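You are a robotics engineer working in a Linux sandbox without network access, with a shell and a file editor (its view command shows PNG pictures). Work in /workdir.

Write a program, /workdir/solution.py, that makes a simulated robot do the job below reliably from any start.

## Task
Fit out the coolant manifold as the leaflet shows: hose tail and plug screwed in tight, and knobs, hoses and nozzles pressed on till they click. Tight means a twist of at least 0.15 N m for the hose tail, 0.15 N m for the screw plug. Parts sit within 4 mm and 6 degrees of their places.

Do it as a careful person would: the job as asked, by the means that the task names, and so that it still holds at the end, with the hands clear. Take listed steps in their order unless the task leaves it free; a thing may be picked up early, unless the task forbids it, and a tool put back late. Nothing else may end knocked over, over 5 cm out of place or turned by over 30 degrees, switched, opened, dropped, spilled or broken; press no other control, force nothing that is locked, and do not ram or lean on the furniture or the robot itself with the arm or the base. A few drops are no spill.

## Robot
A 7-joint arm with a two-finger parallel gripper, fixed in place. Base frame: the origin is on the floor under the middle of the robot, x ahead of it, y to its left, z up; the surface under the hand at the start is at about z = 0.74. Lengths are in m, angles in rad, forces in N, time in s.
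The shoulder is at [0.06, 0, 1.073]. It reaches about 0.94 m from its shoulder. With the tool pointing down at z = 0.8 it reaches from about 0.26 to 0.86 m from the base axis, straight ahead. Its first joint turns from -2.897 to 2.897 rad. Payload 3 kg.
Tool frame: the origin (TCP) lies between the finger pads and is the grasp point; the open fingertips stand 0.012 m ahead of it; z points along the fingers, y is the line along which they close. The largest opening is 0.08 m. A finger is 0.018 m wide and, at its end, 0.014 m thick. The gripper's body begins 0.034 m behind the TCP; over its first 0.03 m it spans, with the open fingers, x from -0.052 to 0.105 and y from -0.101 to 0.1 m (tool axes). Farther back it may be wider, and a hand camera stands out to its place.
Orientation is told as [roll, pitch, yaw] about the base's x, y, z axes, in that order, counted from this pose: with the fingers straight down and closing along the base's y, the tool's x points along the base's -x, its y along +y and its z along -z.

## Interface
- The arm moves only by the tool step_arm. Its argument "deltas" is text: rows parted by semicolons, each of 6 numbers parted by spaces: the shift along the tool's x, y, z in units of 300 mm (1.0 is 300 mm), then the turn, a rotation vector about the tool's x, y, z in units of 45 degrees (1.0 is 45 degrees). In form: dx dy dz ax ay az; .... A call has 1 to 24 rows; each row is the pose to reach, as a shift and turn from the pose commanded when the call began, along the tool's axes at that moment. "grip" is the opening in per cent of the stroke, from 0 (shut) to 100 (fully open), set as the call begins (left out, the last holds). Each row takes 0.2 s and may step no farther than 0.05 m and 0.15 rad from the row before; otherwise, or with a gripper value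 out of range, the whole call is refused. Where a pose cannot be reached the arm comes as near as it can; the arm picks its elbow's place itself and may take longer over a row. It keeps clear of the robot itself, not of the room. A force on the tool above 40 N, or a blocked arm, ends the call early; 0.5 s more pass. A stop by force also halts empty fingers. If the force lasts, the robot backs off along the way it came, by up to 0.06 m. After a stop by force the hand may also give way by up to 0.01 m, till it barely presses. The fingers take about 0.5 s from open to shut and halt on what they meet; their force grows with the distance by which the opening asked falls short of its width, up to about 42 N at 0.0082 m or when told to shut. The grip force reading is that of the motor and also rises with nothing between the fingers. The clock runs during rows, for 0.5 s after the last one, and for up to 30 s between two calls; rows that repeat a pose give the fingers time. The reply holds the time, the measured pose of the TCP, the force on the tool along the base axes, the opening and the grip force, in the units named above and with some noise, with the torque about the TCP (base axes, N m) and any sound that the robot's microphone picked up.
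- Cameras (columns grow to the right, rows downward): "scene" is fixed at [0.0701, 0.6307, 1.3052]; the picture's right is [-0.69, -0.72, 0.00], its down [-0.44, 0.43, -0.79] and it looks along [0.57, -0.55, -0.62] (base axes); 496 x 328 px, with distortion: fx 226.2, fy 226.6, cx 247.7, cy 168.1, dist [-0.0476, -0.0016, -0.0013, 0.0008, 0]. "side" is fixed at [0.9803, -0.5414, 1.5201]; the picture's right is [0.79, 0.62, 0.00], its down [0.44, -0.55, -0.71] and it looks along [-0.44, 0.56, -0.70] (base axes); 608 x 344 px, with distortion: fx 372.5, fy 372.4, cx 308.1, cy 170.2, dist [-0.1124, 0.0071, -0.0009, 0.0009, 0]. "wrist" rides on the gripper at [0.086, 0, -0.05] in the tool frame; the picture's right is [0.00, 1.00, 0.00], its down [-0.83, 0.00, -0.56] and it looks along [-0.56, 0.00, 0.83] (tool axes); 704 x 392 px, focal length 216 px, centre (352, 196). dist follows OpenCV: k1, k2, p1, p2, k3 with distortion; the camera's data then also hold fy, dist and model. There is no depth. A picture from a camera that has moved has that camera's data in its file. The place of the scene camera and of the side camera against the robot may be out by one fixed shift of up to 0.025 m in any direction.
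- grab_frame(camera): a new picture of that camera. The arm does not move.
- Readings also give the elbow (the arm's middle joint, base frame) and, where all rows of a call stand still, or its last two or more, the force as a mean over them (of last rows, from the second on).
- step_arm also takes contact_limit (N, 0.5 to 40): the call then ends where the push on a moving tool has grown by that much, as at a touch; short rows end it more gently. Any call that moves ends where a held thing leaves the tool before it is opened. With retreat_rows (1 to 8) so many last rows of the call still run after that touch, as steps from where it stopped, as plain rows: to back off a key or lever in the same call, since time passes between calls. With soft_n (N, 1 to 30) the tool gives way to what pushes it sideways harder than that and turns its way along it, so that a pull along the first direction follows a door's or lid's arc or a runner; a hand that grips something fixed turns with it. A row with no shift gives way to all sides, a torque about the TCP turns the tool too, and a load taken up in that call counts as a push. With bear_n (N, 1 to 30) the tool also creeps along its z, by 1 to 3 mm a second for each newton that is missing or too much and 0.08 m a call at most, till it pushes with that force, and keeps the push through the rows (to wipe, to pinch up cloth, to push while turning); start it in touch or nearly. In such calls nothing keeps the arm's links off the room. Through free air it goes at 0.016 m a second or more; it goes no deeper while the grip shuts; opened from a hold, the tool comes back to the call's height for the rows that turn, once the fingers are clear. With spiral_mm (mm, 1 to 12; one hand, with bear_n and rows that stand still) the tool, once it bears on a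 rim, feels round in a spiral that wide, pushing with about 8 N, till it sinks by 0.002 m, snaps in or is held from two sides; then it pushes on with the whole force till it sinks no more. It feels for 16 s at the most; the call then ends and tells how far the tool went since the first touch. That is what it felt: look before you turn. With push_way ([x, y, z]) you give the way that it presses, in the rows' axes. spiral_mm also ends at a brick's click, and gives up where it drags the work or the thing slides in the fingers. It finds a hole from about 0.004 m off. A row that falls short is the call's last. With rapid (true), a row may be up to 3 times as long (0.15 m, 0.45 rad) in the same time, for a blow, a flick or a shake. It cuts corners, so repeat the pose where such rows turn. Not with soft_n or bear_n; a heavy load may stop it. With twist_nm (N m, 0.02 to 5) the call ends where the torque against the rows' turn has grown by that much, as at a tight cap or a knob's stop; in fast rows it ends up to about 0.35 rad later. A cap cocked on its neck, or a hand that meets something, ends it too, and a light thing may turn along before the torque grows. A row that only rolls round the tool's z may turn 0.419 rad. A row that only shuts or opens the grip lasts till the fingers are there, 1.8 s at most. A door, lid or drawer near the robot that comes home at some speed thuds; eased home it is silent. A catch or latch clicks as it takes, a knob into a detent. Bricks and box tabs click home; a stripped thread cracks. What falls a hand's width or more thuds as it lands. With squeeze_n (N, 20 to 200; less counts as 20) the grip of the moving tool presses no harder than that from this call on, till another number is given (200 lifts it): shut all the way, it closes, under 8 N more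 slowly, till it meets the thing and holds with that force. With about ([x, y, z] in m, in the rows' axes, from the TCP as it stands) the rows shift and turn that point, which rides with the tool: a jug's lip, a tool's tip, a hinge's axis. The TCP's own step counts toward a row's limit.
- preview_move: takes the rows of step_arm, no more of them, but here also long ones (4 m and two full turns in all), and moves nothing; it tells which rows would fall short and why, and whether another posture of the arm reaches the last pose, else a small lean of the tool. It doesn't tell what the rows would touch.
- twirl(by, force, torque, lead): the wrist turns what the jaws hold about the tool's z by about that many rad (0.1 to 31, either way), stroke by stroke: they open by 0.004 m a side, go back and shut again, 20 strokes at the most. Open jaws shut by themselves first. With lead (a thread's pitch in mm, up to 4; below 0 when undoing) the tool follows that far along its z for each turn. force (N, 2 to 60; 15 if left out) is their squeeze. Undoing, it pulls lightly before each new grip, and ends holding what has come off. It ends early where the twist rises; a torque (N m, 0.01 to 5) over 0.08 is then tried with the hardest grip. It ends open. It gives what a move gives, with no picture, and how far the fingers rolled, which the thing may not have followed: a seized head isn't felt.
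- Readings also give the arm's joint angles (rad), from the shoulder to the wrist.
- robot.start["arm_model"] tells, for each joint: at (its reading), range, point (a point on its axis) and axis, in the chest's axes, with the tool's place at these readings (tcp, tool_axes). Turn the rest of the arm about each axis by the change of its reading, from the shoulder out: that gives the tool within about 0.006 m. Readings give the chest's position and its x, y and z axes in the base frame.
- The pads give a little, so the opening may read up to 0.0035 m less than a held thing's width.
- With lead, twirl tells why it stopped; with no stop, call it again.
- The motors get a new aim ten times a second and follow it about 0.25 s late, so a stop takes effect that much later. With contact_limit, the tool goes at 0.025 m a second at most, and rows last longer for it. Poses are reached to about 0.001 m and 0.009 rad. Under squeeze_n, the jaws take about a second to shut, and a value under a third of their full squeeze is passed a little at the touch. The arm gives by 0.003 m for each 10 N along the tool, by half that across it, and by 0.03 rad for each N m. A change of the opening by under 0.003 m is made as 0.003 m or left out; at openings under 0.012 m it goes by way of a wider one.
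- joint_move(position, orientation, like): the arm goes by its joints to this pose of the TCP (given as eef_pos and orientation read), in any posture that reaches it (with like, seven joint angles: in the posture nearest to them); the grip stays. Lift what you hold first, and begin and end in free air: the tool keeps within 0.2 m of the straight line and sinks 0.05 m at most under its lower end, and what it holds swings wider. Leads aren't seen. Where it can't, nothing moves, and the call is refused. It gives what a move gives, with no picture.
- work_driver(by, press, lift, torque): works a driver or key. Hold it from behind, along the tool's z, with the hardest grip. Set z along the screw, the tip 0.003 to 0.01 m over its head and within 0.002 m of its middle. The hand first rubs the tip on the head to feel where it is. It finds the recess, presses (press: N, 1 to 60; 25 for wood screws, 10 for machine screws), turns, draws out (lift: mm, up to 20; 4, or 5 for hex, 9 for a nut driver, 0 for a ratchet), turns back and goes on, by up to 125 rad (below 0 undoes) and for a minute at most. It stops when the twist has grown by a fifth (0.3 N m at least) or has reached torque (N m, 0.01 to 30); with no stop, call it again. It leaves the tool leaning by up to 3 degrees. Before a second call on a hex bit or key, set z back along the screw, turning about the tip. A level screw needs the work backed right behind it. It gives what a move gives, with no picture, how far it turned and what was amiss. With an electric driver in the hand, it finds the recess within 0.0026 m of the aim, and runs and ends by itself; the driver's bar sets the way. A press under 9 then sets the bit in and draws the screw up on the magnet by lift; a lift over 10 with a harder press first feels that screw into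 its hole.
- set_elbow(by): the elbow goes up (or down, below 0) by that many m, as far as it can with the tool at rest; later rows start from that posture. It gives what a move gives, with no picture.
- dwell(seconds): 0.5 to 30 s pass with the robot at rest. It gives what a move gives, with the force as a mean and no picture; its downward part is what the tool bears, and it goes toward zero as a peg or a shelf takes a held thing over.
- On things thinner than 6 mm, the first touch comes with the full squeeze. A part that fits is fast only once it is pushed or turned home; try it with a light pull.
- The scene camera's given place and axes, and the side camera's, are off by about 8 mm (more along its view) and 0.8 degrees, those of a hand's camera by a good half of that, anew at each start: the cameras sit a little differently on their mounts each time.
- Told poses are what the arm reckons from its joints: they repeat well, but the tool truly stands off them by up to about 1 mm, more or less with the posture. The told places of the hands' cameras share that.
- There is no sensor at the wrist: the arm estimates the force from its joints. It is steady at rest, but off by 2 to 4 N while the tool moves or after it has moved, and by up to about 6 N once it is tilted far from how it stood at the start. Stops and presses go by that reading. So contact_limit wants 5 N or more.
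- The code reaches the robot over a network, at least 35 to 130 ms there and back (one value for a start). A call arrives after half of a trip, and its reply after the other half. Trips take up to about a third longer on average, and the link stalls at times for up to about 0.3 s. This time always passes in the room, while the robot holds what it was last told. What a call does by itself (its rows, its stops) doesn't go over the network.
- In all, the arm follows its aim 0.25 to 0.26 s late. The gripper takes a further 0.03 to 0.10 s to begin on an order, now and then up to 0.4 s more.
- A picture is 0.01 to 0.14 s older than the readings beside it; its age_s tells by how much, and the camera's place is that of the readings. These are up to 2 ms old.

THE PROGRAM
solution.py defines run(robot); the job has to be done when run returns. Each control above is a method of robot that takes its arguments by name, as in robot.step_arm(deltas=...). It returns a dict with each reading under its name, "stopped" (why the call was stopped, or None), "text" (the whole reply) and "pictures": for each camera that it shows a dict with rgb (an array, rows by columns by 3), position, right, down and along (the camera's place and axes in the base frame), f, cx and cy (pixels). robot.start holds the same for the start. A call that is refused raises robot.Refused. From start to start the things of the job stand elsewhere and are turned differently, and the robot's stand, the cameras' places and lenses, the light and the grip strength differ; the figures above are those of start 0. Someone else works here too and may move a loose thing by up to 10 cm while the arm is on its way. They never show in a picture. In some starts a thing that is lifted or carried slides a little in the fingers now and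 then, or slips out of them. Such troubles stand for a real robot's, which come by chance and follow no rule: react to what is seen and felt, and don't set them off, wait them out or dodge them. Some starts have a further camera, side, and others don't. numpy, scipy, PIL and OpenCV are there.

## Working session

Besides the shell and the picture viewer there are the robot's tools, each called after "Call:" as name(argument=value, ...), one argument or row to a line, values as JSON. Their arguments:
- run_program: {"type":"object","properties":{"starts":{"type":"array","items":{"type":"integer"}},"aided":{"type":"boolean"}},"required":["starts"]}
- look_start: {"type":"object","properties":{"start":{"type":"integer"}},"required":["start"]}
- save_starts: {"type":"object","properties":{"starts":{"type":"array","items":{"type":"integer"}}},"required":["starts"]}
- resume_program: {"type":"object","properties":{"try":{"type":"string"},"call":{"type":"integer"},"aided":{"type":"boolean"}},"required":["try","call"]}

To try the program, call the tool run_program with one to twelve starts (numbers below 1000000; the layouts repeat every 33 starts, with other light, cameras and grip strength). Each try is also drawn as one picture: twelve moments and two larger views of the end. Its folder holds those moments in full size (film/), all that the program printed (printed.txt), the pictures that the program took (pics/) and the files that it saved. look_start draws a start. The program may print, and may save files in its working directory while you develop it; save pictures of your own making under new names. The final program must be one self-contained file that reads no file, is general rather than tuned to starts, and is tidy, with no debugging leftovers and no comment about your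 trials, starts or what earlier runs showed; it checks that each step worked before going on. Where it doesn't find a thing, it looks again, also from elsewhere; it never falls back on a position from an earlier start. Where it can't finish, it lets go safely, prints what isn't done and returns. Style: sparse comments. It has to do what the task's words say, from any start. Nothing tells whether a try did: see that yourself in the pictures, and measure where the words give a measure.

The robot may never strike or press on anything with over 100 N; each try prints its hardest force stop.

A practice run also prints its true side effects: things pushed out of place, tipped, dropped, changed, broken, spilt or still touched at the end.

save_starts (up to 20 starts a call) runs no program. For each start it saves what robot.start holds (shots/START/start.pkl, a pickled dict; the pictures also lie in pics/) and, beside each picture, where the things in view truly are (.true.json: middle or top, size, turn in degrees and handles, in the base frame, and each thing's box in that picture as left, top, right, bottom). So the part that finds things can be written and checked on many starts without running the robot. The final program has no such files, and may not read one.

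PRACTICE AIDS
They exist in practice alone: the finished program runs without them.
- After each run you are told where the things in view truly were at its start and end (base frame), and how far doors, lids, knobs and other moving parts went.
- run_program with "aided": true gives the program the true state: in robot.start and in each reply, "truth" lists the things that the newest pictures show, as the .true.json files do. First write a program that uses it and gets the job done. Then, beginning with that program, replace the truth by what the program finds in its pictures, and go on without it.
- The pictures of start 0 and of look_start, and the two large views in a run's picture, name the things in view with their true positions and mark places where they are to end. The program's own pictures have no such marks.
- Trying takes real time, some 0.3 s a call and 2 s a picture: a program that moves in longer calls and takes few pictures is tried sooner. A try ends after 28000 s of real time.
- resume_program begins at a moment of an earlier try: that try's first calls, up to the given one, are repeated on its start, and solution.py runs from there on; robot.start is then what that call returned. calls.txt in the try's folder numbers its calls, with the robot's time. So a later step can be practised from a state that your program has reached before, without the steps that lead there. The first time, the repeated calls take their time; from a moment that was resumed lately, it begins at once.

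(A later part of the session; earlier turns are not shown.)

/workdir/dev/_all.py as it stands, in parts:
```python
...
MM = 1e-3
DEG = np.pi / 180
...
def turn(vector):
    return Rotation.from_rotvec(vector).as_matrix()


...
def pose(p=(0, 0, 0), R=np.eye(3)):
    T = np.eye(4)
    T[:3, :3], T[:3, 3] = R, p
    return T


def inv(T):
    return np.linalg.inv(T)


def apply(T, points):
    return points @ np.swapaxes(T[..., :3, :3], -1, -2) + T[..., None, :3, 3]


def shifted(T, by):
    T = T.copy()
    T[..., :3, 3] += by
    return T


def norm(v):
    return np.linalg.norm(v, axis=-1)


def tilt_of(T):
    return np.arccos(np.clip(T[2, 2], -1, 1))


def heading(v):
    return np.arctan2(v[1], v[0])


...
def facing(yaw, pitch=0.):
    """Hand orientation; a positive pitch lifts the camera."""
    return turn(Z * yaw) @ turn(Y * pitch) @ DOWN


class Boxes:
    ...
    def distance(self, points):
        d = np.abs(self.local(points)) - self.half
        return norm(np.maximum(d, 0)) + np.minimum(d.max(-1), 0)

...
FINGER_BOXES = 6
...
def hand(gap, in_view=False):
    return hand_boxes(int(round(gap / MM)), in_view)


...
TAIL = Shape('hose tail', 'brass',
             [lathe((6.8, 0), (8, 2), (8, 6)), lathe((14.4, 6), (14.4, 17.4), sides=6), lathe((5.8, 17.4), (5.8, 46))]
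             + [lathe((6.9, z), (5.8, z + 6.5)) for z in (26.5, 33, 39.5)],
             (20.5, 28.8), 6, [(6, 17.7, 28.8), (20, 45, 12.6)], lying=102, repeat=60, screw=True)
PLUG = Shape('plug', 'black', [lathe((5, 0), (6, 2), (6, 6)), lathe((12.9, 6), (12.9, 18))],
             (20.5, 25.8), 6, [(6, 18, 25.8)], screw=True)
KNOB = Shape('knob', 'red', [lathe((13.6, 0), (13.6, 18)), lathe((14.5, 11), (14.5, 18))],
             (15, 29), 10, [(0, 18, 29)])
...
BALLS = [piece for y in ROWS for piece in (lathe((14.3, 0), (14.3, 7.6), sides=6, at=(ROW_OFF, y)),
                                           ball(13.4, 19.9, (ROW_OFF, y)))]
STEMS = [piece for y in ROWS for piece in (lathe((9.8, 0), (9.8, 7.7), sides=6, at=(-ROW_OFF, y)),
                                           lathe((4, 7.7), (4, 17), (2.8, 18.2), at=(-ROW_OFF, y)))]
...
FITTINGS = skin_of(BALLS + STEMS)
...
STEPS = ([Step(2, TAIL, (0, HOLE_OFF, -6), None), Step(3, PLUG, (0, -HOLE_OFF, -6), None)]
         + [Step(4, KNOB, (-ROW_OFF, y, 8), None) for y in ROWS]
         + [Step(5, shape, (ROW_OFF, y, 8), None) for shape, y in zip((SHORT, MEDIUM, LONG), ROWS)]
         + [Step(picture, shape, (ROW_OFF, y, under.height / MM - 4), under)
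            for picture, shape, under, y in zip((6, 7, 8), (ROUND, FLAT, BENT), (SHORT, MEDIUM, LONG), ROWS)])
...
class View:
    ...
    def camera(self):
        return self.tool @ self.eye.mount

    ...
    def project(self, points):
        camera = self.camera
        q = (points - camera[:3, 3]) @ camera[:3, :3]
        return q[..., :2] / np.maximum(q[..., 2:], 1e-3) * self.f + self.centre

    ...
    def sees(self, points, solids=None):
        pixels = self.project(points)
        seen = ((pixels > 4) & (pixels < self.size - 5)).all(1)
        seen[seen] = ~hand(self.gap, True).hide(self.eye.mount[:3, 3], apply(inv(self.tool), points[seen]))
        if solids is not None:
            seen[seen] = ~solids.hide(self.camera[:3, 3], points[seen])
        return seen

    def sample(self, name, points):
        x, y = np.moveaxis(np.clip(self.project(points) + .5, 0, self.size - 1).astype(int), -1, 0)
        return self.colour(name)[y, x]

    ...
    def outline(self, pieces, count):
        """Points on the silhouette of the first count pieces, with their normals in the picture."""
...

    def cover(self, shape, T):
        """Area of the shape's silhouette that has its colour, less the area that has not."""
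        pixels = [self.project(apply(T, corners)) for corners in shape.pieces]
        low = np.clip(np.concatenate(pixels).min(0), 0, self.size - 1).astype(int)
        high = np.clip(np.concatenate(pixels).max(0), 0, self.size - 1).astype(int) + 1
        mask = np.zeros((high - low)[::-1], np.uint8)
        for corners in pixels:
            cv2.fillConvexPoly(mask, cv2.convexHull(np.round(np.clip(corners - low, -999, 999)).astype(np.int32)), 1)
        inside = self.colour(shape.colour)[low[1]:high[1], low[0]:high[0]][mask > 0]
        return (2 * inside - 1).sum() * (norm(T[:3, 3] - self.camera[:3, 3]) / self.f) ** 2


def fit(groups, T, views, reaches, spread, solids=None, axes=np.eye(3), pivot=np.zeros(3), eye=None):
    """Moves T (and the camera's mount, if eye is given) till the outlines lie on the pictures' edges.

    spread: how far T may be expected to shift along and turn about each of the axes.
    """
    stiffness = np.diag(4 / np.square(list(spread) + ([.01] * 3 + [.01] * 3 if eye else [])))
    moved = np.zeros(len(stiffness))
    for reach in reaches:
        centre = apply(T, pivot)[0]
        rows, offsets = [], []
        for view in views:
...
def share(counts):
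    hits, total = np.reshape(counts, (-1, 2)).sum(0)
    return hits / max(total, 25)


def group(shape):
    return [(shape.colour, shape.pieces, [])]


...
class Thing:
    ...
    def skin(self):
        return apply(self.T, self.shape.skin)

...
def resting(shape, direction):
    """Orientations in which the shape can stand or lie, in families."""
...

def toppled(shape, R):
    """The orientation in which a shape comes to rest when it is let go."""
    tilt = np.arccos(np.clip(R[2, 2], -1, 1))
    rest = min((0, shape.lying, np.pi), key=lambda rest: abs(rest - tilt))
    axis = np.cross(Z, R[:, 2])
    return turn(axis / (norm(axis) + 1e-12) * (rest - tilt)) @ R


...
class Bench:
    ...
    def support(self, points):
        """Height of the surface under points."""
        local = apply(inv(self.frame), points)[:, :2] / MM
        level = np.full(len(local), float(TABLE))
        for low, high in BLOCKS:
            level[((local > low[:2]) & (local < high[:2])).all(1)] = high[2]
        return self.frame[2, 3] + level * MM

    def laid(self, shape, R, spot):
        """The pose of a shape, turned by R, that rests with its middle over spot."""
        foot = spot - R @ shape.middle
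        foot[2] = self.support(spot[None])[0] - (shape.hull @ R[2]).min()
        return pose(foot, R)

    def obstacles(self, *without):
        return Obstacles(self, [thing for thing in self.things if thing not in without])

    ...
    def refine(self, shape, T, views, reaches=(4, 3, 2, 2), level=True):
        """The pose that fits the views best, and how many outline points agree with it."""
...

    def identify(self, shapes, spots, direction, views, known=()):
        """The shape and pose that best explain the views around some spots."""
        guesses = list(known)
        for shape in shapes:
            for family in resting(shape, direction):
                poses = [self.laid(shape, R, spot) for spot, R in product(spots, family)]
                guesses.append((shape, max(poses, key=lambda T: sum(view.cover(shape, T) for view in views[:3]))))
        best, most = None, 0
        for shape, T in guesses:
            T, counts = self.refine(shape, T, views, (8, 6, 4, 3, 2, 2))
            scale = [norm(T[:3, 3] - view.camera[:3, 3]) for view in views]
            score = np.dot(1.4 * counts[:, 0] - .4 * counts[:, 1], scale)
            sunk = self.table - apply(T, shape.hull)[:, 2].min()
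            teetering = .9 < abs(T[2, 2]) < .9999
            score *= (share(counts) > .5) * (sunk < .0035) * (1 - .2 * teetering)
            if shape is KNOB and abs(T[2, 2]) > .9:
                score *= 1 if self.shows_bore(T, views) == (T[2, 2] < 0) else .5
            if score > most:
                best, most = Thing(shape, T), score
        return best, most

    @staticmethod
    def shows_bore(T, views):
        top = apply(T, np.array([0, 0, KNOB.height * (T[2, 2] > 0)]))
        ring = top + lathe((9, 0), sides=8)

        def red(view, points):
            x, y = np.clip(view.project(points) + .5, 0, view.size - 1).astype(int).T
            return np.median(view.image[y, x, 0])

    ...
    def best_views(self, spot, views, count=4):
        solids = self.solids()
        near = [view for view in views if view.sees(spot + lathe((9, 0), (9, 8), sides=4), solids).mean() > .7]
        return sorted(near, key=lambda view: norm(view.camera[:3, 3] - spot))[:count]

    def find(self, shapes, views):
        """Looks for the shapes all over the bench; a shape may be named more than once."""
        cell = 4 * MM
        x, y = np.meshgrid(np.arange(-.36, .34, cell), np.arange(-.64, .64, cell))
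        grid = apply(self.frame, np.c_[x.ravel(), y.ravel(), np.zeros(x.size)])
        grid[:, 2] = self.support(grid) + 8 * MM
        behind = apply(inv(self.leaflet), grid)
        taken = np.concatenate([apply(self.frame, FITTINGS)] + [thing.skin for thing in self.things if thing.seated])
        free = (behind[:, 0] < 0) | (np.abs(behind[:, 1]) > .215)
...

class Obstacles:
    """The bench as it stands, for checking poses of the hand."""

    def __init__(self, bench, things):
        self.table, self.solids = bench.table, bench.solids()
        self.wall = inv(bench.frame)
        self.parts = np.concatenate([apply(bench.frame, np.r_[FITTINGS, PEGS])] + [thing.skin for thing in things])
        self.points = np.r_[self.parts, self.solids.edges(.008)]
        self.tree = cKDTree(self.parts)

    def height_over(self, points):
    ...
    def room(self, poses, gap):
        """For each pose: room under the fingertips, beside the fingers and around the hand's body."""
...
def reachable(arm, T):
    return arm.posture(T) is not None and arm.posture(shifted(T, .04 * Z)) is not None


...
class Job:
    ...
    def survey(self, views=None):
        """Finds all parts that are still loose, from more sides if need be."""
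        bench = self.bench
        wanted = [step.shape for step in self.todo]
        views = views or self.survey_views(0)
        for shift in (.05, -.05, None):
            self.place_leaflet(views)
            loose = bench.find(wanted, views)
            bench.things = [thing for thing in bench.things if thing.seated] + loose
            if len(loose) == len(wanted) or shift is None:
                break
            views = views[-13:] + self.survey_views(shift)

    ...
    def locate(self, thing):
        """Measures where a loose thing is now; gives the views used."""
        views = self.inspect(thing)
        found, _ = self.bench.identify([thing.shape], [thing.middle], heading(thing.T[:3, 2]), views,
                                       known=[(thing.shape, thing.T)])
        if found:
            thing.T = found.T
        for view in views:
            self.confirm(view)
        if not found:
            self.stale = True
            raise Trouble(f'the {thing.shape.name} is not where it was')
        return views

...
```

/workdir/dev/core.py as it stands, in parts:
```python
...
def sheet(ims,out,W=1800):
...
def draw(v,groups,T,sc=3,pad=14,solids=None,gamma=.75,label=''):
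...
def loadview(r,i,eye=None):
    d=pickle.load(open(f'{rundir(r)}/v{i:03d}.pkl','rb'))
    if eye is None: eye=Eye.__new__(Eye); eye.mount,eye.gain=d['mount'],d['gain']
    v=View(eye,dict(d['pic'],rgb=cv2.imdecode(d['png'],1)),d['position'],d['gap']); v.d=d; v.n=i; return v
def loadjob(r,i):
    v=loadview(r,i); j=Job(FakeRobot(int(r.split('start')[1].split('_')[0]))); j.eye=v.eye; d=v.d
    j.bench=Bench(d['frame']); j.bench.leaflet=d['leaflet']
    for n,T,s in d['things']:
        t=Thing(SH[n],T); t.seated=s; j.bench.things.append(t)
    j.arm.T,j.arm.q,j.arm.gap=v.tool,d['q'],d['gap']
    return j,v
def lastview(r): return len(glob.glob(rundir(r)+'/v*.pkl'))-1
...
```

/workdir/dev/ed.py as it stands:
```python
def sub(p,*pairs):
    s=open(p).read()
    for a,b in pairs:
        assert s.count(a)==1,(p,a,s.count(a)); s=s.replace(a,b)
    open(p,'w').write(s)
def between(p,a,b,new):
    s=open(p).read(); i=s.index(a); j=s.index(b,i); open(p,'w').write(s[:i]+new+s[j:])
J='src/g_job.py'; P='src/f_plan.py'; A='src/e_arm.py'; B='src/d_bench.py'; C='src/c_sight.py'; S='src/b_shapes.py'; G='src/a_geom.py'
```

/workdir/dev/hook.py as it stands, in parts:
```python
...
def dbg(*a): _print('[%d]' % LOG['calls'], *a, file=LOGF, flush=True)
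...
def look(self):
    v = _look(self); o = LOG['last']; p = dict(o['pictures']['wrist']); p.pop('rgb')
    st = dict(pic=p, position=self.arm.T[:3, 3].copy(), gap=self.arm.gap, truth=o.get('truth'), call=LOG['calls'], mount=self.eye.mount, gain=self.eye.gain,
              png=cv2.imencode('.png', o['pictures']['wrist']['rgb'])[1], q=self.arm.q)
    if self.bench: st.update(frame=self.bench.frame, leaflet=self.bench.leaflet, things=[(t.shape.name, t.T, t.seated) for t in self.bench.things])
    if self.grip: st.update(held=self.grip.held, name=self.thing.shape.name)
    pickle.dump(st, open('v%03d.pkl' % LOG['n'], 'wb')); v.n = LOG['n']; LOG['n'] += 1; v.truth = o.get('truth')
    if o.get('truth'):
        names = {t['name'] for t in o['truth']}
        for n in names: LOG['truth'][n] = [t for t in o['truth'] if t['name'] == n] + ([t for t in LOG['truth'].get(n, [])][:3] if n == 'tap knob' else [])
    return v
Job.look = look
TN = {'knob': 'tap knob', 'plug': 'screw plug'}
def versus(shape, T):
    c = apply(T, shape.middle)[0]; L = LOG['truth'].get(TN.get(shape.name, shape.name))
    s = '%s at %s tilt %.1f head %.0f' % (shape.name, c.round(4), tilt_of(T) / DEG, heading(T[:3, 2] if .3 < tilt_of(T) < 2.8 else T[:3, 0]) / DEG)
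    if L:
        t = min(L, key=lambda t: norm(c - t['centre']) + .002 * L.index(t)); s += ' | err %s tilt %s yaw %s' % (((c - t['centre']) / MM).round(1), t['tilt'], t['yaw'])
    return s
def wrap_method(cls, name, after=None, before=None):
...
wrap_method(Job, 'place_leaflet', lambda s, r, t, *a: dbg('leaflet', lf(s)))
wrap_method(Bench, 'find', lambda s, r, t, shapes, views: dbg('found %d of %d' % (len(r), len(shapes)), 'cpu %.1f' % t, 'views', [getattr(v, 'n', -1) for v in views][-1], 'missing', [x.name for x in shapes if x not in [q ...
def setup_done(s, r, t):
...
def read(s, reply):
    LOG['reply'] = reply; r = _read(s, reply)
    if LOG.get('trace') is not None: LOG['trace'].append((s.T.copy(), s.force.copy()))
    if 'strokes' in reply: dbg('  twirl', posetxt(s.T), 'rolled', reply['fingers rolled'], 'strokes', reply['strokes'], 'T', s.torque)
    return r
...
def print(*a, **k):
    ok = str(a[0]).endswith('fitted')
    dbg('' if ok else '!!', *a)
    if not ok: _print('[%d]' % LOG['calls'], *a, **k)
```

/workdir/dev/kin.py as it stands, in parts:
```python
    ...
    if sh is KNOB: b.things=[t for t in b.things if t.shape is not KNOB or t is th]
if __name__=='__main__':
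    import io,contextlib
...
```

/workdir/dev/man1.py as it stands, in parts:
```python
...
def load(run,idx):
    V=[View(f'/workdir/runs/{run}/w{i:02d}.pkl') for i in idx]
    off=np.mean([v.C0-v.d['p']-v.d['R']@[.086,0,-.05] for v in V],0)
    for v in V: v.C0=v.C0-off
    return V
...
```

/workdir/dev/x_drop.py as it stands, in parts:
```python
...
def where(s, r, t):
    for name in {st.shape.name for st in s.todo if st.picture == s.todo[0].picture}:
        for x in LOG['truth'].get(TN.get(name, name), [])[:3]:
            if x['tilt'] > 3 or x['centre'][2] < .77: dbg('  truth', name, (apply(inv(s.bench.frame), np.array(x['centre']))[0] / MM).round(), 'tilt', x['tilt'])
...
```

```bash
cd /workdir; export OMP_NUM_THREADS=1; cat > dev/kall.sh <<'E'
#!/bin/bash
# usage: kall.sh SEED part...
seed=$1; shift
for p in "$@"; do DROP="$p" OMP_NUM_THREADS=1 timeout 1500 python3 /workdir/dev/kin.py $seed 0 1 2 3 4 5 6 7 8 9 10 11 12 13 15 16 17 18 19 > "/tmp/kd_${p// /_}.txt" 2>&1; done
E
chmod +x dev/kall.sh; (dev/kall.sh 100 long short flat knob &) ; timeout 570 dev/kall.sh 100 med round bent plug; for f in /tmp/kd_*.txt; do echo $f $(grep -c 'left 0' $f) of $(grep -c left $f); grep -v 'left 0' $f | cut -c1-200; done
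```

```text
/tmp/kd_long.txt 15 of 15
/tmp/kd_med.txt 15 of 15
```

```bash
cd /workdir; cat dev/l14.py; ls shots/14/pics; cat /tmp/kd_long.txt | cut -c1-200; ps aux | grep kin.py | head
```

```text
import sys; sys.path.insert(0,'/workdir/dev')
from core import *
LF=pickle.load(open('/workdir/dev/leaflets.pkl','rb'))
j,v=loadjob('008_start14',lastview('008_start14')); b=j.bench; arm=j.arm
F=b.frame; h=heading(F[:3,0])
b.leaflet=F@LF[14]; print(LF[14][:3,3],heading(LF[14][:3,0])/DEG)
th=[t for t in b.things if t.shape is TAIL][0]
print((apply(inv(F),th.middle)[0]/MM).round(), heading((inv(F)@th.T)[:3,2])/DEG)
b.things=[t for t in b.things if not (t.shape is KNOB and norm(t.middle-th.middle)<.1)]
ob=b.obstacles(th)
def posture(T,margin):
    azimuth = heading(T[:3, 3] - arm.pivots[0])
    roll = wrap(lean_and_yaw(T)[1] - azimuth - np.pi / 4) + np.pi / 4
    return arm.solve(T, np.array([azimuth, .9, 0, 1, 0, 1, -roll]), margin, 0)
c=th.middle.copy(); c[2]=b.table
for yaw in range(140,235,5):
    out=[]
    for pitch in (22,26,30,34,38,42):
        best=None
        for y in (0,-14):
            R=facing(h+yaw*DEG,pitch*DEG)
            T=pose(c+R[:,1]*y*MM*np.sign(R[:,1]@F[:3,1]),R); T=shifted(T,Z*(b.table+.0015-fingertips(T,.08)))
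            r=ob.room(T[None],.056+2*abs(y)*MM)[0]/MM
            q=posture(T,.03)
            out.append('%3.0f/%3.0f%s'%(r[1],r[2],' ' if q is not None else 'x'))
        out.append('|')
    print(yaw,''.join(out))
000_scene.json
000_scene.png
000_scene.true.json
000_side.json
000_side.png
000_side.true.json
000_wrist.json
000_wrist.png
000_wrist.true.json
0 left 0 calls 36 short 0 2s T@[-158.   75.] lo90[158 w24 141/45] (66/-45) lo0[34 w24 66/-0] []
1 left 0 calls 56 short 0 21s T@[ 111. -165.] lo90[22 w56 35/-10R] (30/-10) lo90[161 w24 81/35] (60/-55) lo0[34 w24 60/0] []
2 left 0 calls 52 short 0 24s T@[-148.   54.] lo90[107 w24 -27/0] (54/0) lo90[162 w24 -126/-20] (54/70) lo0[34 w24 -51/0] []
3 left 0 calls 51 short 0 10s T@[-142.  216.] lo90[107 w24 36/0] (48/0) lo90[162 w24 -132/-20] (48/70) lo0[34 w24 -72/-0] []
4 left 0 calls 36 short 0 3s T@[-115.  179.] lo90[141 w24 85/35] (65/-55) lo0[34 w24 73/0] []
5 left 0 calls 52 short 0 34s T@[-169.    4.] lo90[107 w24 -2/0] (126/0) lo90[161 w24 126/35] (66/-55) lo0[34 w24 66/-0] []
6 left 0 calls 37 short 0 3s T@[-161.  -21.] lo90[155 w24 -30/35] (60/-55) lo0[34 w24 60/0] []
7 left 0 calls 39 short 0 2s T@[-176.  -51.] lo90[161 w24 -48/-25] (54/65) lo0[34 w24 -96/0] []
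8 left 0 calls 37 short 0 2s T@[-162.  -90.] lo90[162 w24 3/-20] (42/70) lo0[34 w24 -108/0] []
9 left 0 calls 37 short 0 3s T@[-157.  -32.] lo90[156 w24 121/-20] (54/70) lo0[34 w24 -81/0] []
10 left 0 calls 36 short 0 2s T@[-169.  -33.] lo90[162 w24 74/-20] (54/70) lo0[34 w24 -81/0] []
11 left 0 calls 37 short 0 2s T@[-165.  179.] lo90[162 w24 52/-20] (48/70) lo0[34 w24 -72/0] []
12 left 0 calls 36 short 0 3s T@[-100.  133.] lo90[143 w24 92/35] (84/-55) lo0[34 w24 92/-0] []
13 left 0 calls 37 short 0 5s T@[-154.   66.] lo90[139 w24 7/35] (60/-55) lo0[34 w24 68/0] []
15 left 0 calls 37 short 0 3s T@[-162.   75.] lo90[158 w24 135/-20] (36/70) lo0[34 w24 -69/0] []
16 left 1 calls 77 short 0 453s T@[106. 271.] ['the long hose cannot be gripped where it is']
17 left 0 calls 39 short 0 2s T@[-142.   35.] lo90[161 w24 -39/-25] (36/65) lo0[34 w24 -69/0] []
18 left 0 calls 36 short 0 2s T@[-188.  104.] lo90[158 w24 146/45] (66/-45) lo0[34 w24 66/0] []
19 left 0 calls 36 short 0 2s T@[-192.   38.] lo90[162 w24 93/-20] (30/70) lo0[34 w24 -90/0] []
agent     5182  0.0  0.0   7696  3288 ?        S    09:43   0:00 timeout 1500 python3 /workdir/dev/kin.py 100 0 1 2 3 4 5 6 7 8 9 10 11 12 13 15 16 17 18 19
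agent     5200  0.0  0.0   7696  3268 ?        S    09:53   0:00 timeout 1500 python3 /workdir/dev/kin.py 100 0 1 2 3 4 5 6 7 8 9 10 11 12 13 15 16 17 18 19
agent     5215  0.0  0.0   4320  2596 ?        S    09:53   0:00 grep kin.py
```

View /workdir/shots/14/pics/000_scene.png

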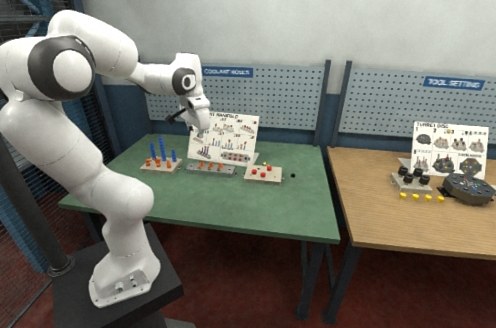

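```bash
cd /workdir; python3 - <<'E'
exec(open('dev/ed.py').read())
# ---- sight
between(C,'    def cover(self, shape, T):','\n\ndef fit(','''    def stencil(self, pieces):
        """The silhouette of convex pieces, and the part of the picture that it is in."""
        pixels = [self.project(corners) for corners in pieces]
        low = np.clip(np.concatenate(pixels).min(0), 0, self.size - 1).astype(int)
        high = np.clip(np.concatenate(pixels).max(0), 0, self.size - 1).astype(int) + 1
        mask = np.zeros((high - low)[::-1], np.uint8)
        for corners in pixels:
            if np.abs(corners).max() < 3000:
                cv2.fillConvexPoly(mask, cv2.convexHull(np.round(corners - low).astype(np.int32)), 1)
        return mask, np.s_[low[1]:high[1], low[0]:high[0]]

    def cover(self, shape, T):
        """Area of the shape's silhouette that has its colour, less the area that has not."""
        mask, window = self.stencil([apply(T, corners) for corners in shape.pieces])
        inside = self.colour(shape.colour)[window][mask > 0]
        return (2 * inside - 1).sum() * (norm(T[:3, 3] - self.camera[:3, 3]) / self.f) ** 2

    def mark_stray(self, colour, pieces):
        """Makes the map 'stray': the colour, but undecided where known pieces are."""
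        known = np.zeros(self.image.shape[:2], np.uint8)
        mask, window = self.stencil(pieces)
        known[window] = mask
        self.maps['stray'] = np.where(cv2.dilate(known, np.ones((5, 5))), .5, self.colour(colour))
''')
# ---- bench
sub(B,('''def toppled(shape, R):''','''def tumbled(shape, spots, views, count=6):
    """Poses of any orientation, about some spots, in which the shape is best covered with stray colour."""
    core = (shape.skin[::len(shape.skin) // 40] - shape.middle) * .9
    rolls = np.arange(0, shape.repeat - .01, 40 * DEG) if shape.keyed else [0]
    ups = np.linspace(1, -1, 160)
    turns = [turn(Z * 2.4 * k) @ turn(Y * np.arccos(up)) @ turn(Z * roll) for k, up in enumerate(ups) for roll in rolls]
    tweaks = np.array([pose(shift, turn(lean)) for shift in product((0, -.003, .003), repeat=3)
                       for lean in np.r_[[np.zeros(3)], np.eye(3), -np.eye(3)] * 5 * DEG])

    def best_of(poses):
        cover = sum(view.sample('stray', apply(poses, core)).mean(1) for view in views)
        return cover.max(), poses[cover.argmax()]

    chosen = []
    for _, T in sorted((best_of(shifted(np.array([pose(R=R)] * len(spots)), spots)) for R in turns), key=lambda entry: -entry[0]):
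        if len(chosen) < count and all(T[:3, 2] @ other[:3, 2] < .92 or shape.keyed and abs(T[:3, 0] @ other[:3, 0]) < .6
                                       for other in chosen):
            for _ in range(5):
                T = best_of(T @ tweaks)[1]
            chosen.append(T)
    return [T @ pose(-shape.middle) for T in chosen]


def lookalikes(thing):
    """Poses in which a hose has nearly the same outline."""
    if thing.shape.colour != 'blue' or tilt_of(thing.T) < .1:
        return []
    ends = (thing.T, thing.T @ pose(thing.shape.height * Z, turn(X * np.pi)))
    return [T @ pose(shift * Z) for T in ends for shift in (0, -.02, .02)][1:]


def toppled(shape, R):'''))
between(B,'    def identify(self','    @staticmethod','''    def guesses(self, shapes, spots, direction, views):
        """Ways in which the shapes may stand or lie at some spots."""
        return [(shape, max((self.laid(shape, R, spot) for spot, R in product(spots, family)),
                            key=lambda T: sum(view.cover(shape, T) for view in views[:3])))
                for shape in shapes for family in resting(shape, direction)]

    def judge(self, shape, T, views):
        """A score for a guess, and the thing as it fits the views."""
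        T, counts = self.refine(shape, T, views, (8, 6, 4, 3, 2, 2))
        scale = [norm(T[:3, 3] - view.camera[:3, 3]) for view in views]
        score = np.dot(1.4 * counts[:, 0] - .4 * counts[:, 1], scale)
        sunk = self.table - apply(T, shape.hull)[:, 2].min()
        teetering = .9 < abs(T[2, 2]) < .9999
        score *= (share(counts) > .5) * (sunk < .0035) * (1 - .2 * teetering)
        if shape is KNOB and abs(T[2, 2]) > .9:
            score *= 1 if self.shows_bore(T, views) == (T[2, 2] < 0) else .5
        return score, Thing(shape, T)

    def identify(self, guesses, views):
        """The score of the guess that explains the views best, and its thing or None."""
        best = max((self.judge(shape, T, views) for shape, T in guesses), key=first)
        best = max([best] + [self.judge(best[1].shape, T, views) for T in lookalikes(best[1])], key=first)
        return best if best[0] > 0 else (0, None)

''')
between(B,'    def find(self, shapes, views):','\n\nclass Obstacles','''    def weights(self, points, views):
        """How much each view tells about each point."""
        solids = self.solids()
        distances = [norm(points - view.camera[:3, 3]) for view in views]
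        return np.array([view.sees(points, solids) * (d < .6) / d ** 2 for view, d in zip(views, distances)])

    def find(self, shapes, views):
        """Looks for the shapes all over the bench; a shape may be named more than once."""
        self.things = [thing for thing in self.things if thing.seated]
        missing = list(shapes)
        for _, thing in sorted(self.find_resting(shapes, views), key=first, reverse=True):
            if thing.shape in missing and all(norm(thing.middle - other.middle) > .012 for other in self.things):
                missing.remove(thing.shape)
                self.things.append(thing)
        for shape in list(missing):
            thing = self.find_raised([other for other in missing if other.colour == shape.colour], views)
            if thing:
                missing.remove(thing.shape)
                self.things.append(thing)
        return not missing

    def find_resting(self, shapes, views):
        """Things, each with its score, that stand or lie on the table, the trays or the manifold."""
        cell = 4 * MM
        x, y = np.meshgrid(np.arange(-.36, .34, cell), np.arange(-.64, .64, cell))
        grid = apply(self.frame, np.c_[x.ravel(), y.ravel(), np.zeros(x.size)])
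        grid[:, 2] = self.support(grid) + 8 * MM
        behind = apply(inv(self.leaflet), grid)
        taken = np.concatenate([apply(self.frame, FITTINGS)] + [thing.skin for thing in self.things])
        weights = self.weights(grid, views)
        free = ((behind[:, 0] < 0) | (np.abs(behind[:, 1]) > .215)) & ((weights > 0).sum(0) > 1)
        free &= cKDTree(taken[:, :2]).query(grid[:, :2], distance_upper_bound=4 * MM)[0] > 1
        for colour in sorted({shape.colour for shape in shapes}):
            kinds = [shape for shape in dict.fromkeys(shapes) if shape.colour == colour]
            votes = (weights * [view.sample(colour, grid) for view in views]).sum(0) / (weights.sum(0) + 1e-9)
            votes = ((votes > .55) & free).reshape(x.shape).astype(np.uint8)
            for _ in range(14):
                density = cv2.GaussianBlur(votes.astype(np.float32), (0, 0), 1.8) * votes
                if density.max() < .4:
                    break
                labels = cv2.connectedComponents(votes)[1].ravel()
                peak, patch = grid[density.argmax()], labels == labels[density.argmax()]
                near = self.best_views(peak, views)
                if patch.sum() < 600 and len(near) > 1:
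                    centre = grid[patch].mean(0)
                    direction = heading(np.linalg.svd(grid[patch, :2] - centre[:2], full_matrices=False)[2][0])
                    spots = [centre, peak] if norm(centre - peak) > cell else [centre]
                    score, thing = self.identify(self.guesses(kinds, spots, direction, near), near)
                    if thing:
                        yield score, thing
                        patch = cKDTree(thing.skin[:, :2]).query(grid[:, :2], distance_upper_bound=.009)[0] < 1
                        patch |= norm(grid - peak) < .008
                votes[patch.reshape(x.shape)] = 0

    def find_raised(self, shapes, views):
        """One of some shapes of a colour that leans or lies on other things, or None."""
        known = [apply(self.frame, piece) for piece in BALLS + STEMS]
        known += [apply(thing.T, piece) for thing in self.things for piece in thing.shape.pieces]
        points = apply(self.frame, np.mgrid[-.3:.25:.005, -.5:.5:.005, -.024:.19:.005].reshape(3, -1).T)
        for view in views:
            view.mark_stray(shapes[0].colour, known)
        points = points[sum(view.sample('stray', points) > .6 for view in views) > 2]
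        points = points[self.solids().distance(points).min(1) > .004]
        shown = np.array([view.sample('stray', points) for view in views])
        weights = self.weights(points, views) * (shown != .5)
        points = points[((weights * (shown - .7)).sum(0) > 0) & ((weights > 0).sum(0) > 2)]
        for _ in range(5):
            density = cKDTree(points).query_ball_point(points, .012, return_length=True)
            if density.max(initial=0) < 10:
                break
            peak = points[density.argmax()]
            near, patch = self.best_views(peak, views, 5), norm(points - peak) < max(shape.height for shape in shapes) / 2
            spots = points[patch][np.argsort(-density[patch])[:400]]
            guesses = [(shape, T) for shape in dict.fromkeys(shapes) for T in tumbled(shape, spots[::1 + len(spots) // 80], near)]
            thing = self.identify(guesses, near)[1] if len(near) > 1 else None
            if thing and all(norm(thing.middle - other.middle) > .012 for other in self.things):
                return thing
            points = points[norm(points - peak) > .025]
        return None
''')
sub(G,('''def norm(v):''','''def first(entry):
    return entry[0]


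def norm(v):'''))
sub(B,('''    for _, T in sorted((best_of(shifted(np.array([pose(R=R)] * len(spots)), spots)) for R in turns), key=lambda entry: -entry[0]):''',
'''    for _, T in sorted((best_of(shifted(np.array([pose(R=R)] * len(spots)), spots)) for R in turns), key=first, reverse=True):'''))
sub(J,('''            loose = bench.find(wanted, views)
            bench.things = [thing for thing in bench.things if thing.seated] + loose
            if len(loose) == len(wanted) or shift is None:''','''            if bench.find(wanted, views) or shift is None:'''),
('''        found, _ = self.bench.identify([thing.shape], [thing.middle], heading(thing.T[:3, 2]), views,
                                       known=[(thing.shape, thing.T)])
''','''        guesses = self.bench.guesses([thing.shape], [thing.middle], heading(thing.T[:3, 2]), views)
        found = self.bench.identify([(thing.shape, thing.T)] + guesses, views)[1]
'''))
sub('dev/hook.py',("""dbg('found %d of %d' % (len(r), len(shapes)), 'cpu %.1f' % t, 'views', [getattr(v, 'n', -1) for v in views][-1], 'missing', [x.name for x in shapes if x not in [q.shape for q in r]]))""",
"""dbg('found %d of %d' % (sum(not q.seated for q in s.things), len(shapes)), 'cpu %.1f' % t, 'views', len(views), [getattr(v, 'n', -1) for v in views][-1], 'missing', [x.name for x in shapes if x not in [q.shape for q in s.things if not q.seated]]))
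wrap_method(Bench, 'find_raised', lambda s, r, t, shapes, views: dbg('  raised', r and versus(r.shape, r.T), 'cpu %.1f' % t))"""))
E
cat > dev/fr.py <<'E'
# usage: fr.py RUN LASTVIEW COUNT  -> redo a survey offline
import sys; sys.path.insert(0,'/workdir/dev')
from core import *
TN={'knob':'tap knob','plug':'screw plug'}
def redo(run,last,count,show=True):
    j,v=loadjob(run,last); b=j.bench; views=[loadview(run,i,j.eye) for i in range(last-count+1,last+1)]
    seated=[t for t in b.things if t.seated]; wanted=[s.shape for s in STEPS]
    for t in seated: wanted.remove(t.shape)
    truth={}
    for w in views:
        for t in w.d['truth'] or []: truth[(t['name'],tuple(np.round(t['centre'],2)))]=t
    fr=b.find_raised; raised=[]
    def spy(*a):
        t0=time.time(); r=fr(*a); raised.append(r); print('   raised',[s.name for s in a[0]],r is not None,'%.1fs'%(time.time()-t0)); return r
    b.find_raised=spy
    t0=time.time(); ok=b.find(wanted,views); print(run,last,'all' if ok else 'MISSING','%.1fs'%(time.time()-t0))
    ims=[]
    for th in b.things:
        if th.seated: continue
        L=[t for t in truth.values() if t['name']==TN.get(th.shape.name,th.shape.name)]
        t=min(L,key=lambda t:norm(th.middle-t['centre'])) if L else None
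        if t is None or th in raised or norm(th.middle-t['centre'])>.004 or abs(tilt_of(th.T)/DEG-t['tilt'])>8:
            print('  ',th.shape.name,(apply(inv(b.frame),th.middle)[0]/MM).round(),'tilt %.0f'%(tilt_of(th.T)/DEG),t and ('err',((th.middle-t['centre'])/MM).round(1),t['tilt']))
            ims+=[draw(w,group(th.shape),th.T,solids=b.solids(),label='%d'%w.n) for w in b.best_views(th.middle,views,3)]
    return ims
if __name__=='__main__':
    ims=[]
    for a in sys.argv[1:]:
        run,last,count=a.split(':'); ims+=redo(run,int(last),int(count))
    if ims: sheet(ims,'/workdir/pics/fr.png',1500)
E
OMP_NUM_THREADS=1 python3 dev/fr.py 019_start37:210:13 019_start37:253:13 019_start37:359:13 019_start37:314:13;  for f in /tmp/kd_*.txt; do echo $f $(grep -c 'left 0' $f) of $(grep -c left $f); grep -v 'left 0' $f | cut -c1-200; done
```

```text
   raised ['medium hose'] True 5.0s
019_start37 210 all 19.3s
   long hose [ 36. 160.  64.] tilt 0 ('err', array([-0.3,  0.3, 18.9]), 0)
   medium hose [-1. -0. 37.] tilt 100 ('err', array([ 0.2, -0. , -0.5]), 100)
   raised ['medium hose'] True 4.2s
019_start37 253 all 15.3s
   medium hose [-1. -0. 37.] tilt 100 ('err', array([ 0.2,  0.1, -0.4]), 100)
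   raised ['flat nozzle'] False 4.0s
019_start37 359 MISSING 5.9s
   raised ['medium hose'] True 4.4s
019_start37 314 all 12.6s
   medium hose [-237.    4.   24.] tilt 0 ('err', array([ 0.6,  0.6, -0.8]), 0)
/tmp/kd_long.txt 18 of 19
16 left 1 calls 77 short 0 453s T@[106. 271.] ['the long hose cannot be gripped where it is']
/tmp/kd_med.txt 15 of 15
/tmp/kd_short.txt 15 of 15
```

View /workdir/pics/fr.png

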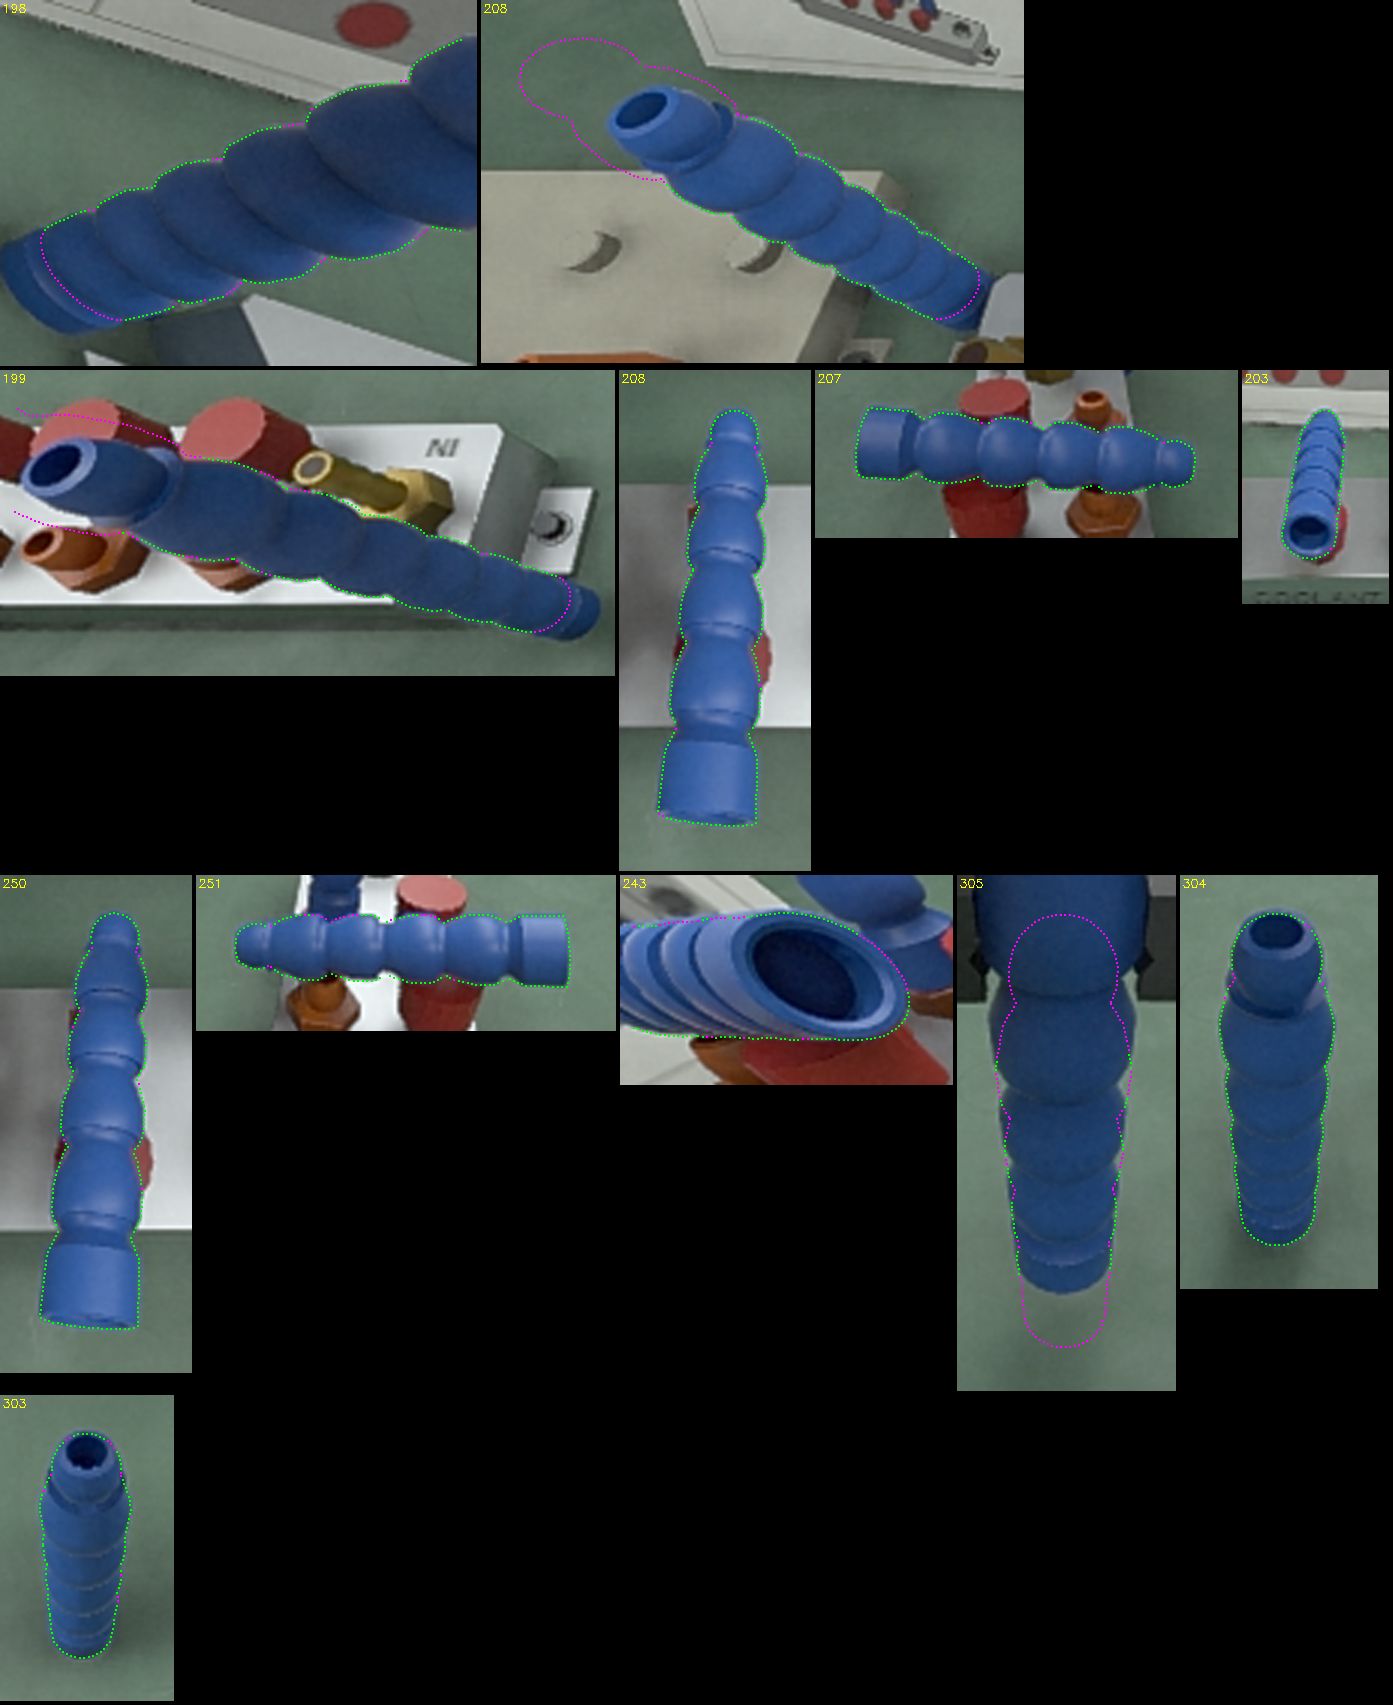

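```bash
cd /workdir; python3 - <<'E'
exec(open('dev/ed.py').read())
sub(B,("""    if thing.shape.colour != 'blue' or tilt_of(thing.T) < .1:""","""    if thing.shape.colour != 'blue':"""))
E
cat > /tmp/t2.py <<'E'
exec(open('dev/core.py').read())
print([(i,loadview('019_start37',i).d['call']) for i in range(349,361)])
j,v=loadjob('019_start37',359); b=j.bench
c=apply(b.frame,np.array([-.081,.296,-.014]))[0]
ims=[]
for i in range(352,360):
    w=loadview('019_start37',i); p=w.project(c[None])[0].astype(int)
    if w.sees(c[None])[0]:
        im=w.image[max(p[1]-45,0):p[1]+45,max(p[0]-45,0):p[0]+45,::-1].clip(0,255).astype(np.uint8); im=cv2.resize(im,None,fx=3,fy=3)[::-1,::-1].copy(); cv2.putText(im,str(i),(2,12),0,.4,(0,255,255)); ims.append(im)
sheet(ims,'pics/fr.png',1400)
E
python3 /tmp/t2.py
```

```text
[(349, 1564), (350, 1577), (351, 1585), (352, 1587), (353, 1589), (354, 1591), (355, 1593), (356, 1595), (357, 1598), (358, 1600), (359, 1602), (360, 1604)]
```

View /workdir/pics/fr.png

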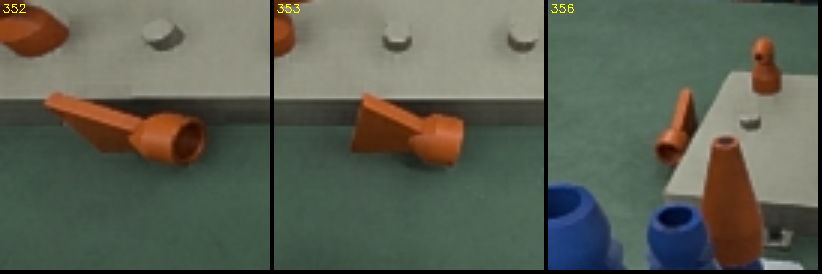

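```bash
cd /workdir; OMP_NUM_THREADS=1 python3 dev/fr.py 019_start37:359:9;  python3 - <<'E'
exec(open('dev/ed.py').read())
sub(B,("""> .6 for view in views) > 2]""","""> .6 for view in views) > 1]"""),("""& ((weights > 0).sum(0) > 2)]""","""& ((weights > 0).sum(0) > 1)]"""))
E
OMP_NUM_THREADS=1 python3 dev/fr.py 019_start37:359:9  019_start37:210:10 019_start37:314:9
```

```text
   raised ['flat nozzle'] True 2.4s
019_start37 359 all 5.8s
   flat nozzle [-81. 295. -15.] tilt 79 ('err', array([ 0.2, -0.4, -0.8]), 79)
   raised ['flat nozzle'] True 2.9s
019_start37 359 all 7.7s
   flat nozzle [-81. 295. -15.] tilt 79 ('err', array([ 0.2, -0.3, -0.9]), 79)
   raised ['medium hose'] True 4.7s
019_start37 210 all 23.3s
   medium hose [-1. -0. 37.] tilt 101 ('err', array([ 0.1, -0. , -0.4]), 100)
019_start37 314 all 7.9s
```

```bash
cd /workdir; cat > /tmp/t3.py <<'E'
import sys; sys.path.insert(0,'/workdir/dev')
from core import *
LF=pickle.load(open('/workdir/dev/leaflets.pkl','rb'))
j,v=loadjob('008_start14',lastview('008_start14')); b=j.bench; arm=j.arm
F=b.frame; h=heading(F[:3,0]); b.leaflet=F@LF[14]
th=[t for t in b.things if t.shape is TAIL][0]
print(LF[14][:2,3],heading(LF[14][:3,0])/DEG,(apply(inv(F),th.middle)[0]/MM).round(), heading((inv(F)@th.T)[:3,2])/DEG, F[:3,3],h/DEG,[(t.shape.name,(apply(inv(F),t.middle)[0]/MM).round()) for t in b.things if t.shape in (KNOB,PLUG)])
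ob=b.obstacles(th)
bulk=apply(th.T,th.shape.bulk)[0]; skin=apply(th.T,th.shape.fine_skin); top=skin[norm((skin-bulk)[:,:2])<.006,2].max(); print(top-b.table)
tips=hand(0).corners[:FINGER_BOXES].reshape(-1,3)
for roll in (0,-12,12):
  print('roll',roll)
  for yaw in range(-100,260,20):
    out=[]
    for pitch in (-45,-35,-25,-15,0,15,25,35,45):
        R=facing(h+yaw*DEG,pitch*DEG)@turn(X*roll*DEG); c=tips@R.T; tip=c[c[:,2]<c[:,2].min()+.001].mean(0)
        T=pose(np.r_[bulk[:2],top]-tip,R); r=ob.room(T[None],0)[0]/MM
        out.append('%4.0f%s'%(r.min(),' ' if reachable(arm,T) else 'x'))
    if any(o[-1]==' ' and float(o)>0 for o in out): print(yaw,''.join(out))
E
OMP_NUM_THREADS=1 python3 /tmp/t3.py
```

```text
[ 0.1132 -0.0157] -6.479807996747523 [ 120. -306.  -22.] -102.85757689933644 [0.5709 0.4292 0.7712] 45.0603498164713 [('knob', array([  -6., -250.,    2.])), ('knob', array([  43., -328.,    0.])), ('knob', array([ -29., -300.,    2.])), ('plug', array([  37., -462.,  -23.]))]
0.025742432690400108
roll 0
roll -12
roll 12
```

```bash
cd /workdir; sed -i "s/    if any(o\[-1\].*/    print('%4d'%yaw,''.join(out))/; s/for roll in (0,-12,12)/for roll in (0,-20,20)/" /tmp/t3.py; OMP_NUM_THREADS=1 python3 /tmp/t3.py; python3 - <<'E'
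import pickle,numpy as np
np.set_printoptions(suppress=True,precision=3)
s=pickle.load(open('/workdir/shots/14/start.pkl','rb')); m=s['arm_model']
for k in m: print(k,np.array(m[k]).tolist())
E
```

```text
[ 0.1132 -0.0157] -6.479807996747523 [ 120. -306.  -22.] -102.85757689933644 [0.5709 0.4292 0.7712] 45.0603498164713 [('knob', array([  -6., -250.,    2.])), ('knob', array([  43., -328.,    0.])), ('knob', array([ -29., -300.,    2.])), ('plug', array([  37., -462.,  -23.]))]
0.025742432690400108
roll 0
-100  -32x -28x -23x -15x  -3x   1x   9x  15x   8x
 -80  -24x -20x -10x  -5x  -3x  16x  20x  16x  13x
 -60  -20  -22  -18x  -7x   4x  15x  17x  19x  21x
 -40  -15x -19x -22  -20x -14x  -2x  13x  -1x -26x
 -20  -11x  -7x -11  -17x -22x -22x  -8x -17x -48x
   0  -11x   0x   4x  -5x -10x -25x -27x -27x -36x
  20  -11    0x   5x  12x   4x -23x -58x -58x -48x
  40  -11x   0x  12x  21x  14x -20x -58x -57x -50x
  60   -7x   0x  19x  20x  11x -28x -33x -39x -60x
  80    4x   4x  19x  21x  -3x -15x -23x -28x -32x
 100    6x  16x  20x  16x  -3x  -5x -10x -20x -24x
 120    6x  19x  17x  15x   4x  -7x -18x -22  -20 
 140  -26x  -1x  13x  -2x -14x -20x -22  -19x -15x
 160  -48x -17x  -8x -22x -22x -17x -11   -7x  -1x
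 180  -36x -27x -27x -25x -10x  -5x   4x   7x   1x
 200  -48x -58x -58x -23x   4x  12x  18x   6x  -5x
 220  -50x -57x -58x -20x  -3x   1x   4x   5x  -3x
 240  -60x -39x -33x -28x  -6x  -9x   2x  21x  10x
roll -20
-100  -23x -17x  -5x  -2x  -2x  11x   9x   4x  -2x
 -80  -20x -22x -13   -1x   2x  -1x  -2x  -4x  -6x
 -60  -14x -19x -21  -10x   2x   2x   2x   3x   5x
 -40  -10x  -4x -11  -13x -11x  -2x  12x   8x   5x
 -20  -10x  -5    4x  -5x -11x -13x  -8x   7x -24x
   0  -10   -2x  11x  11x   1x  -9x -21x -12x -46x
  20  -10x  -2x   6x  18x  16x  -4x  -6x -24x -50x
  40  -10x  -2x  16x  19x  16x -19x -39x -39x -58x
  60  -10x  -0x  14x  15x  11x -32x -58x -52x -45x
  80    4x  12x  13x  14x  -9x -56x -58x -45x -58x
 100    4x  13x  14x  -4x -38x -39x -38x -39x -40x
 120  -33x -19x  -9x -29x -32x -30x -19x -24x -22x
 140  -58x -38x -37x -39x -37x -15x -22x -21  -21 
 160  -50x -38x -59x -53x -21x -22x -20  -19x -15x
 180  -46x -57x -58x -34x -17x -15x  -9   -5x  -2x
 200  -76x -45x -39x -21x  -5x   1x   6x   7x  -4x
 220  -58x -42x -31x  -9x  -7x  -8x  -1    3   -5 
 240  -27x -23x -15x  -6x  -4x  -3x   5x   8x   5x
roll 20
-100  -58x -45x -58x -56x  -9x  -3x   3x  12x  11x
 -80  -40x -39x -38x -39x -38x  -4x  14x  13x  13x
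 -60  -22x -24x -19x -30x -32x -29x  -9x -19x -33x
 -40  -21  -21  -22x -15x -37x -39x -37x -38x -58x
 -20  -15x -19x -20  -22x -21x -53x -59x -38x -50x
   0  -10x  -5x  -9  -15x -17x -34x -58x -57x -46x
  20  -10x  -2x   6    1x  -3x -21x -39x -45x -76x
  40  -10   -2    7   15x   7x  -9x -31x -42x -58x
  60   -8x  -2x  12x  15x   9x  -6x -15x -23x -27x
  80   -8x  -2x   9x  14x  12x   2x  -5x -17x -23x
 100   -6x  -4x  -2x  -1x   2x  -1x -13  -22x -20x
 120    4x   3x   2x   2x   2x -10x -21  -19x -14x
 140    4x   8x  12x  -2x -11x -13x -11   -4x  -6x
 160  -24x   7x  -8x -13x -11x  -5x   4x   8x   5x
 180  -46x -12x -21x  -9x   1x  11x  14x   3x  -3x
 200  -50x -24x  -6x  -4x  16x  26x  18x   6x  -4x
 220  -58x -39x -39x -19x  16x  14x  14x  11x   2x
 240  -45x -52x -58x -32x  -0x  -9x   4x  13x  12x
at [0.54, -0.4297, 0.00506, 2.44503, 0.00209, 1.12644, 0.54367]
range [[-2.86234, 2.86234], [-1.72788, 1.72788], [-2.86234, 2.86234], [0.10472, 3.03687], [-2.86234, 2.86234], [-0.57596, 3.12414], [-3.64774, 2.07694]]
point [[0.06, 0.0, 0.0], [0.06, 0.0, 0.0], [-0.0529, -0.0677, 0.2873], [0.0112, -0.0288, 0.3216], [0.3382, 0.169, 0.231], [0.3382, 0.169, 0.231], [0.4135, 0.2145, 0.1239]]
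axis [[0.0, 0.0, 1.0], [-0.5141, 0.8577, 0.0], [-0.3573, -0.2142, 0.9091], [-0.518, 0.8554, -0.0021], [0.7727, 0.4669, -0.4301], [-0.5172, 0.8559, -0.0001], [-0.0001, -0.0002, -1.0]]
slides [False, False, False, False, False, False, False]
tcp [0.4135, 0.2145, 0.0239]
tool_axes [[-1.0, 0.0, 0.0001], [0.0, 1.0, -0.0002], [-0.0001, -0.0002, -1.0]]
```

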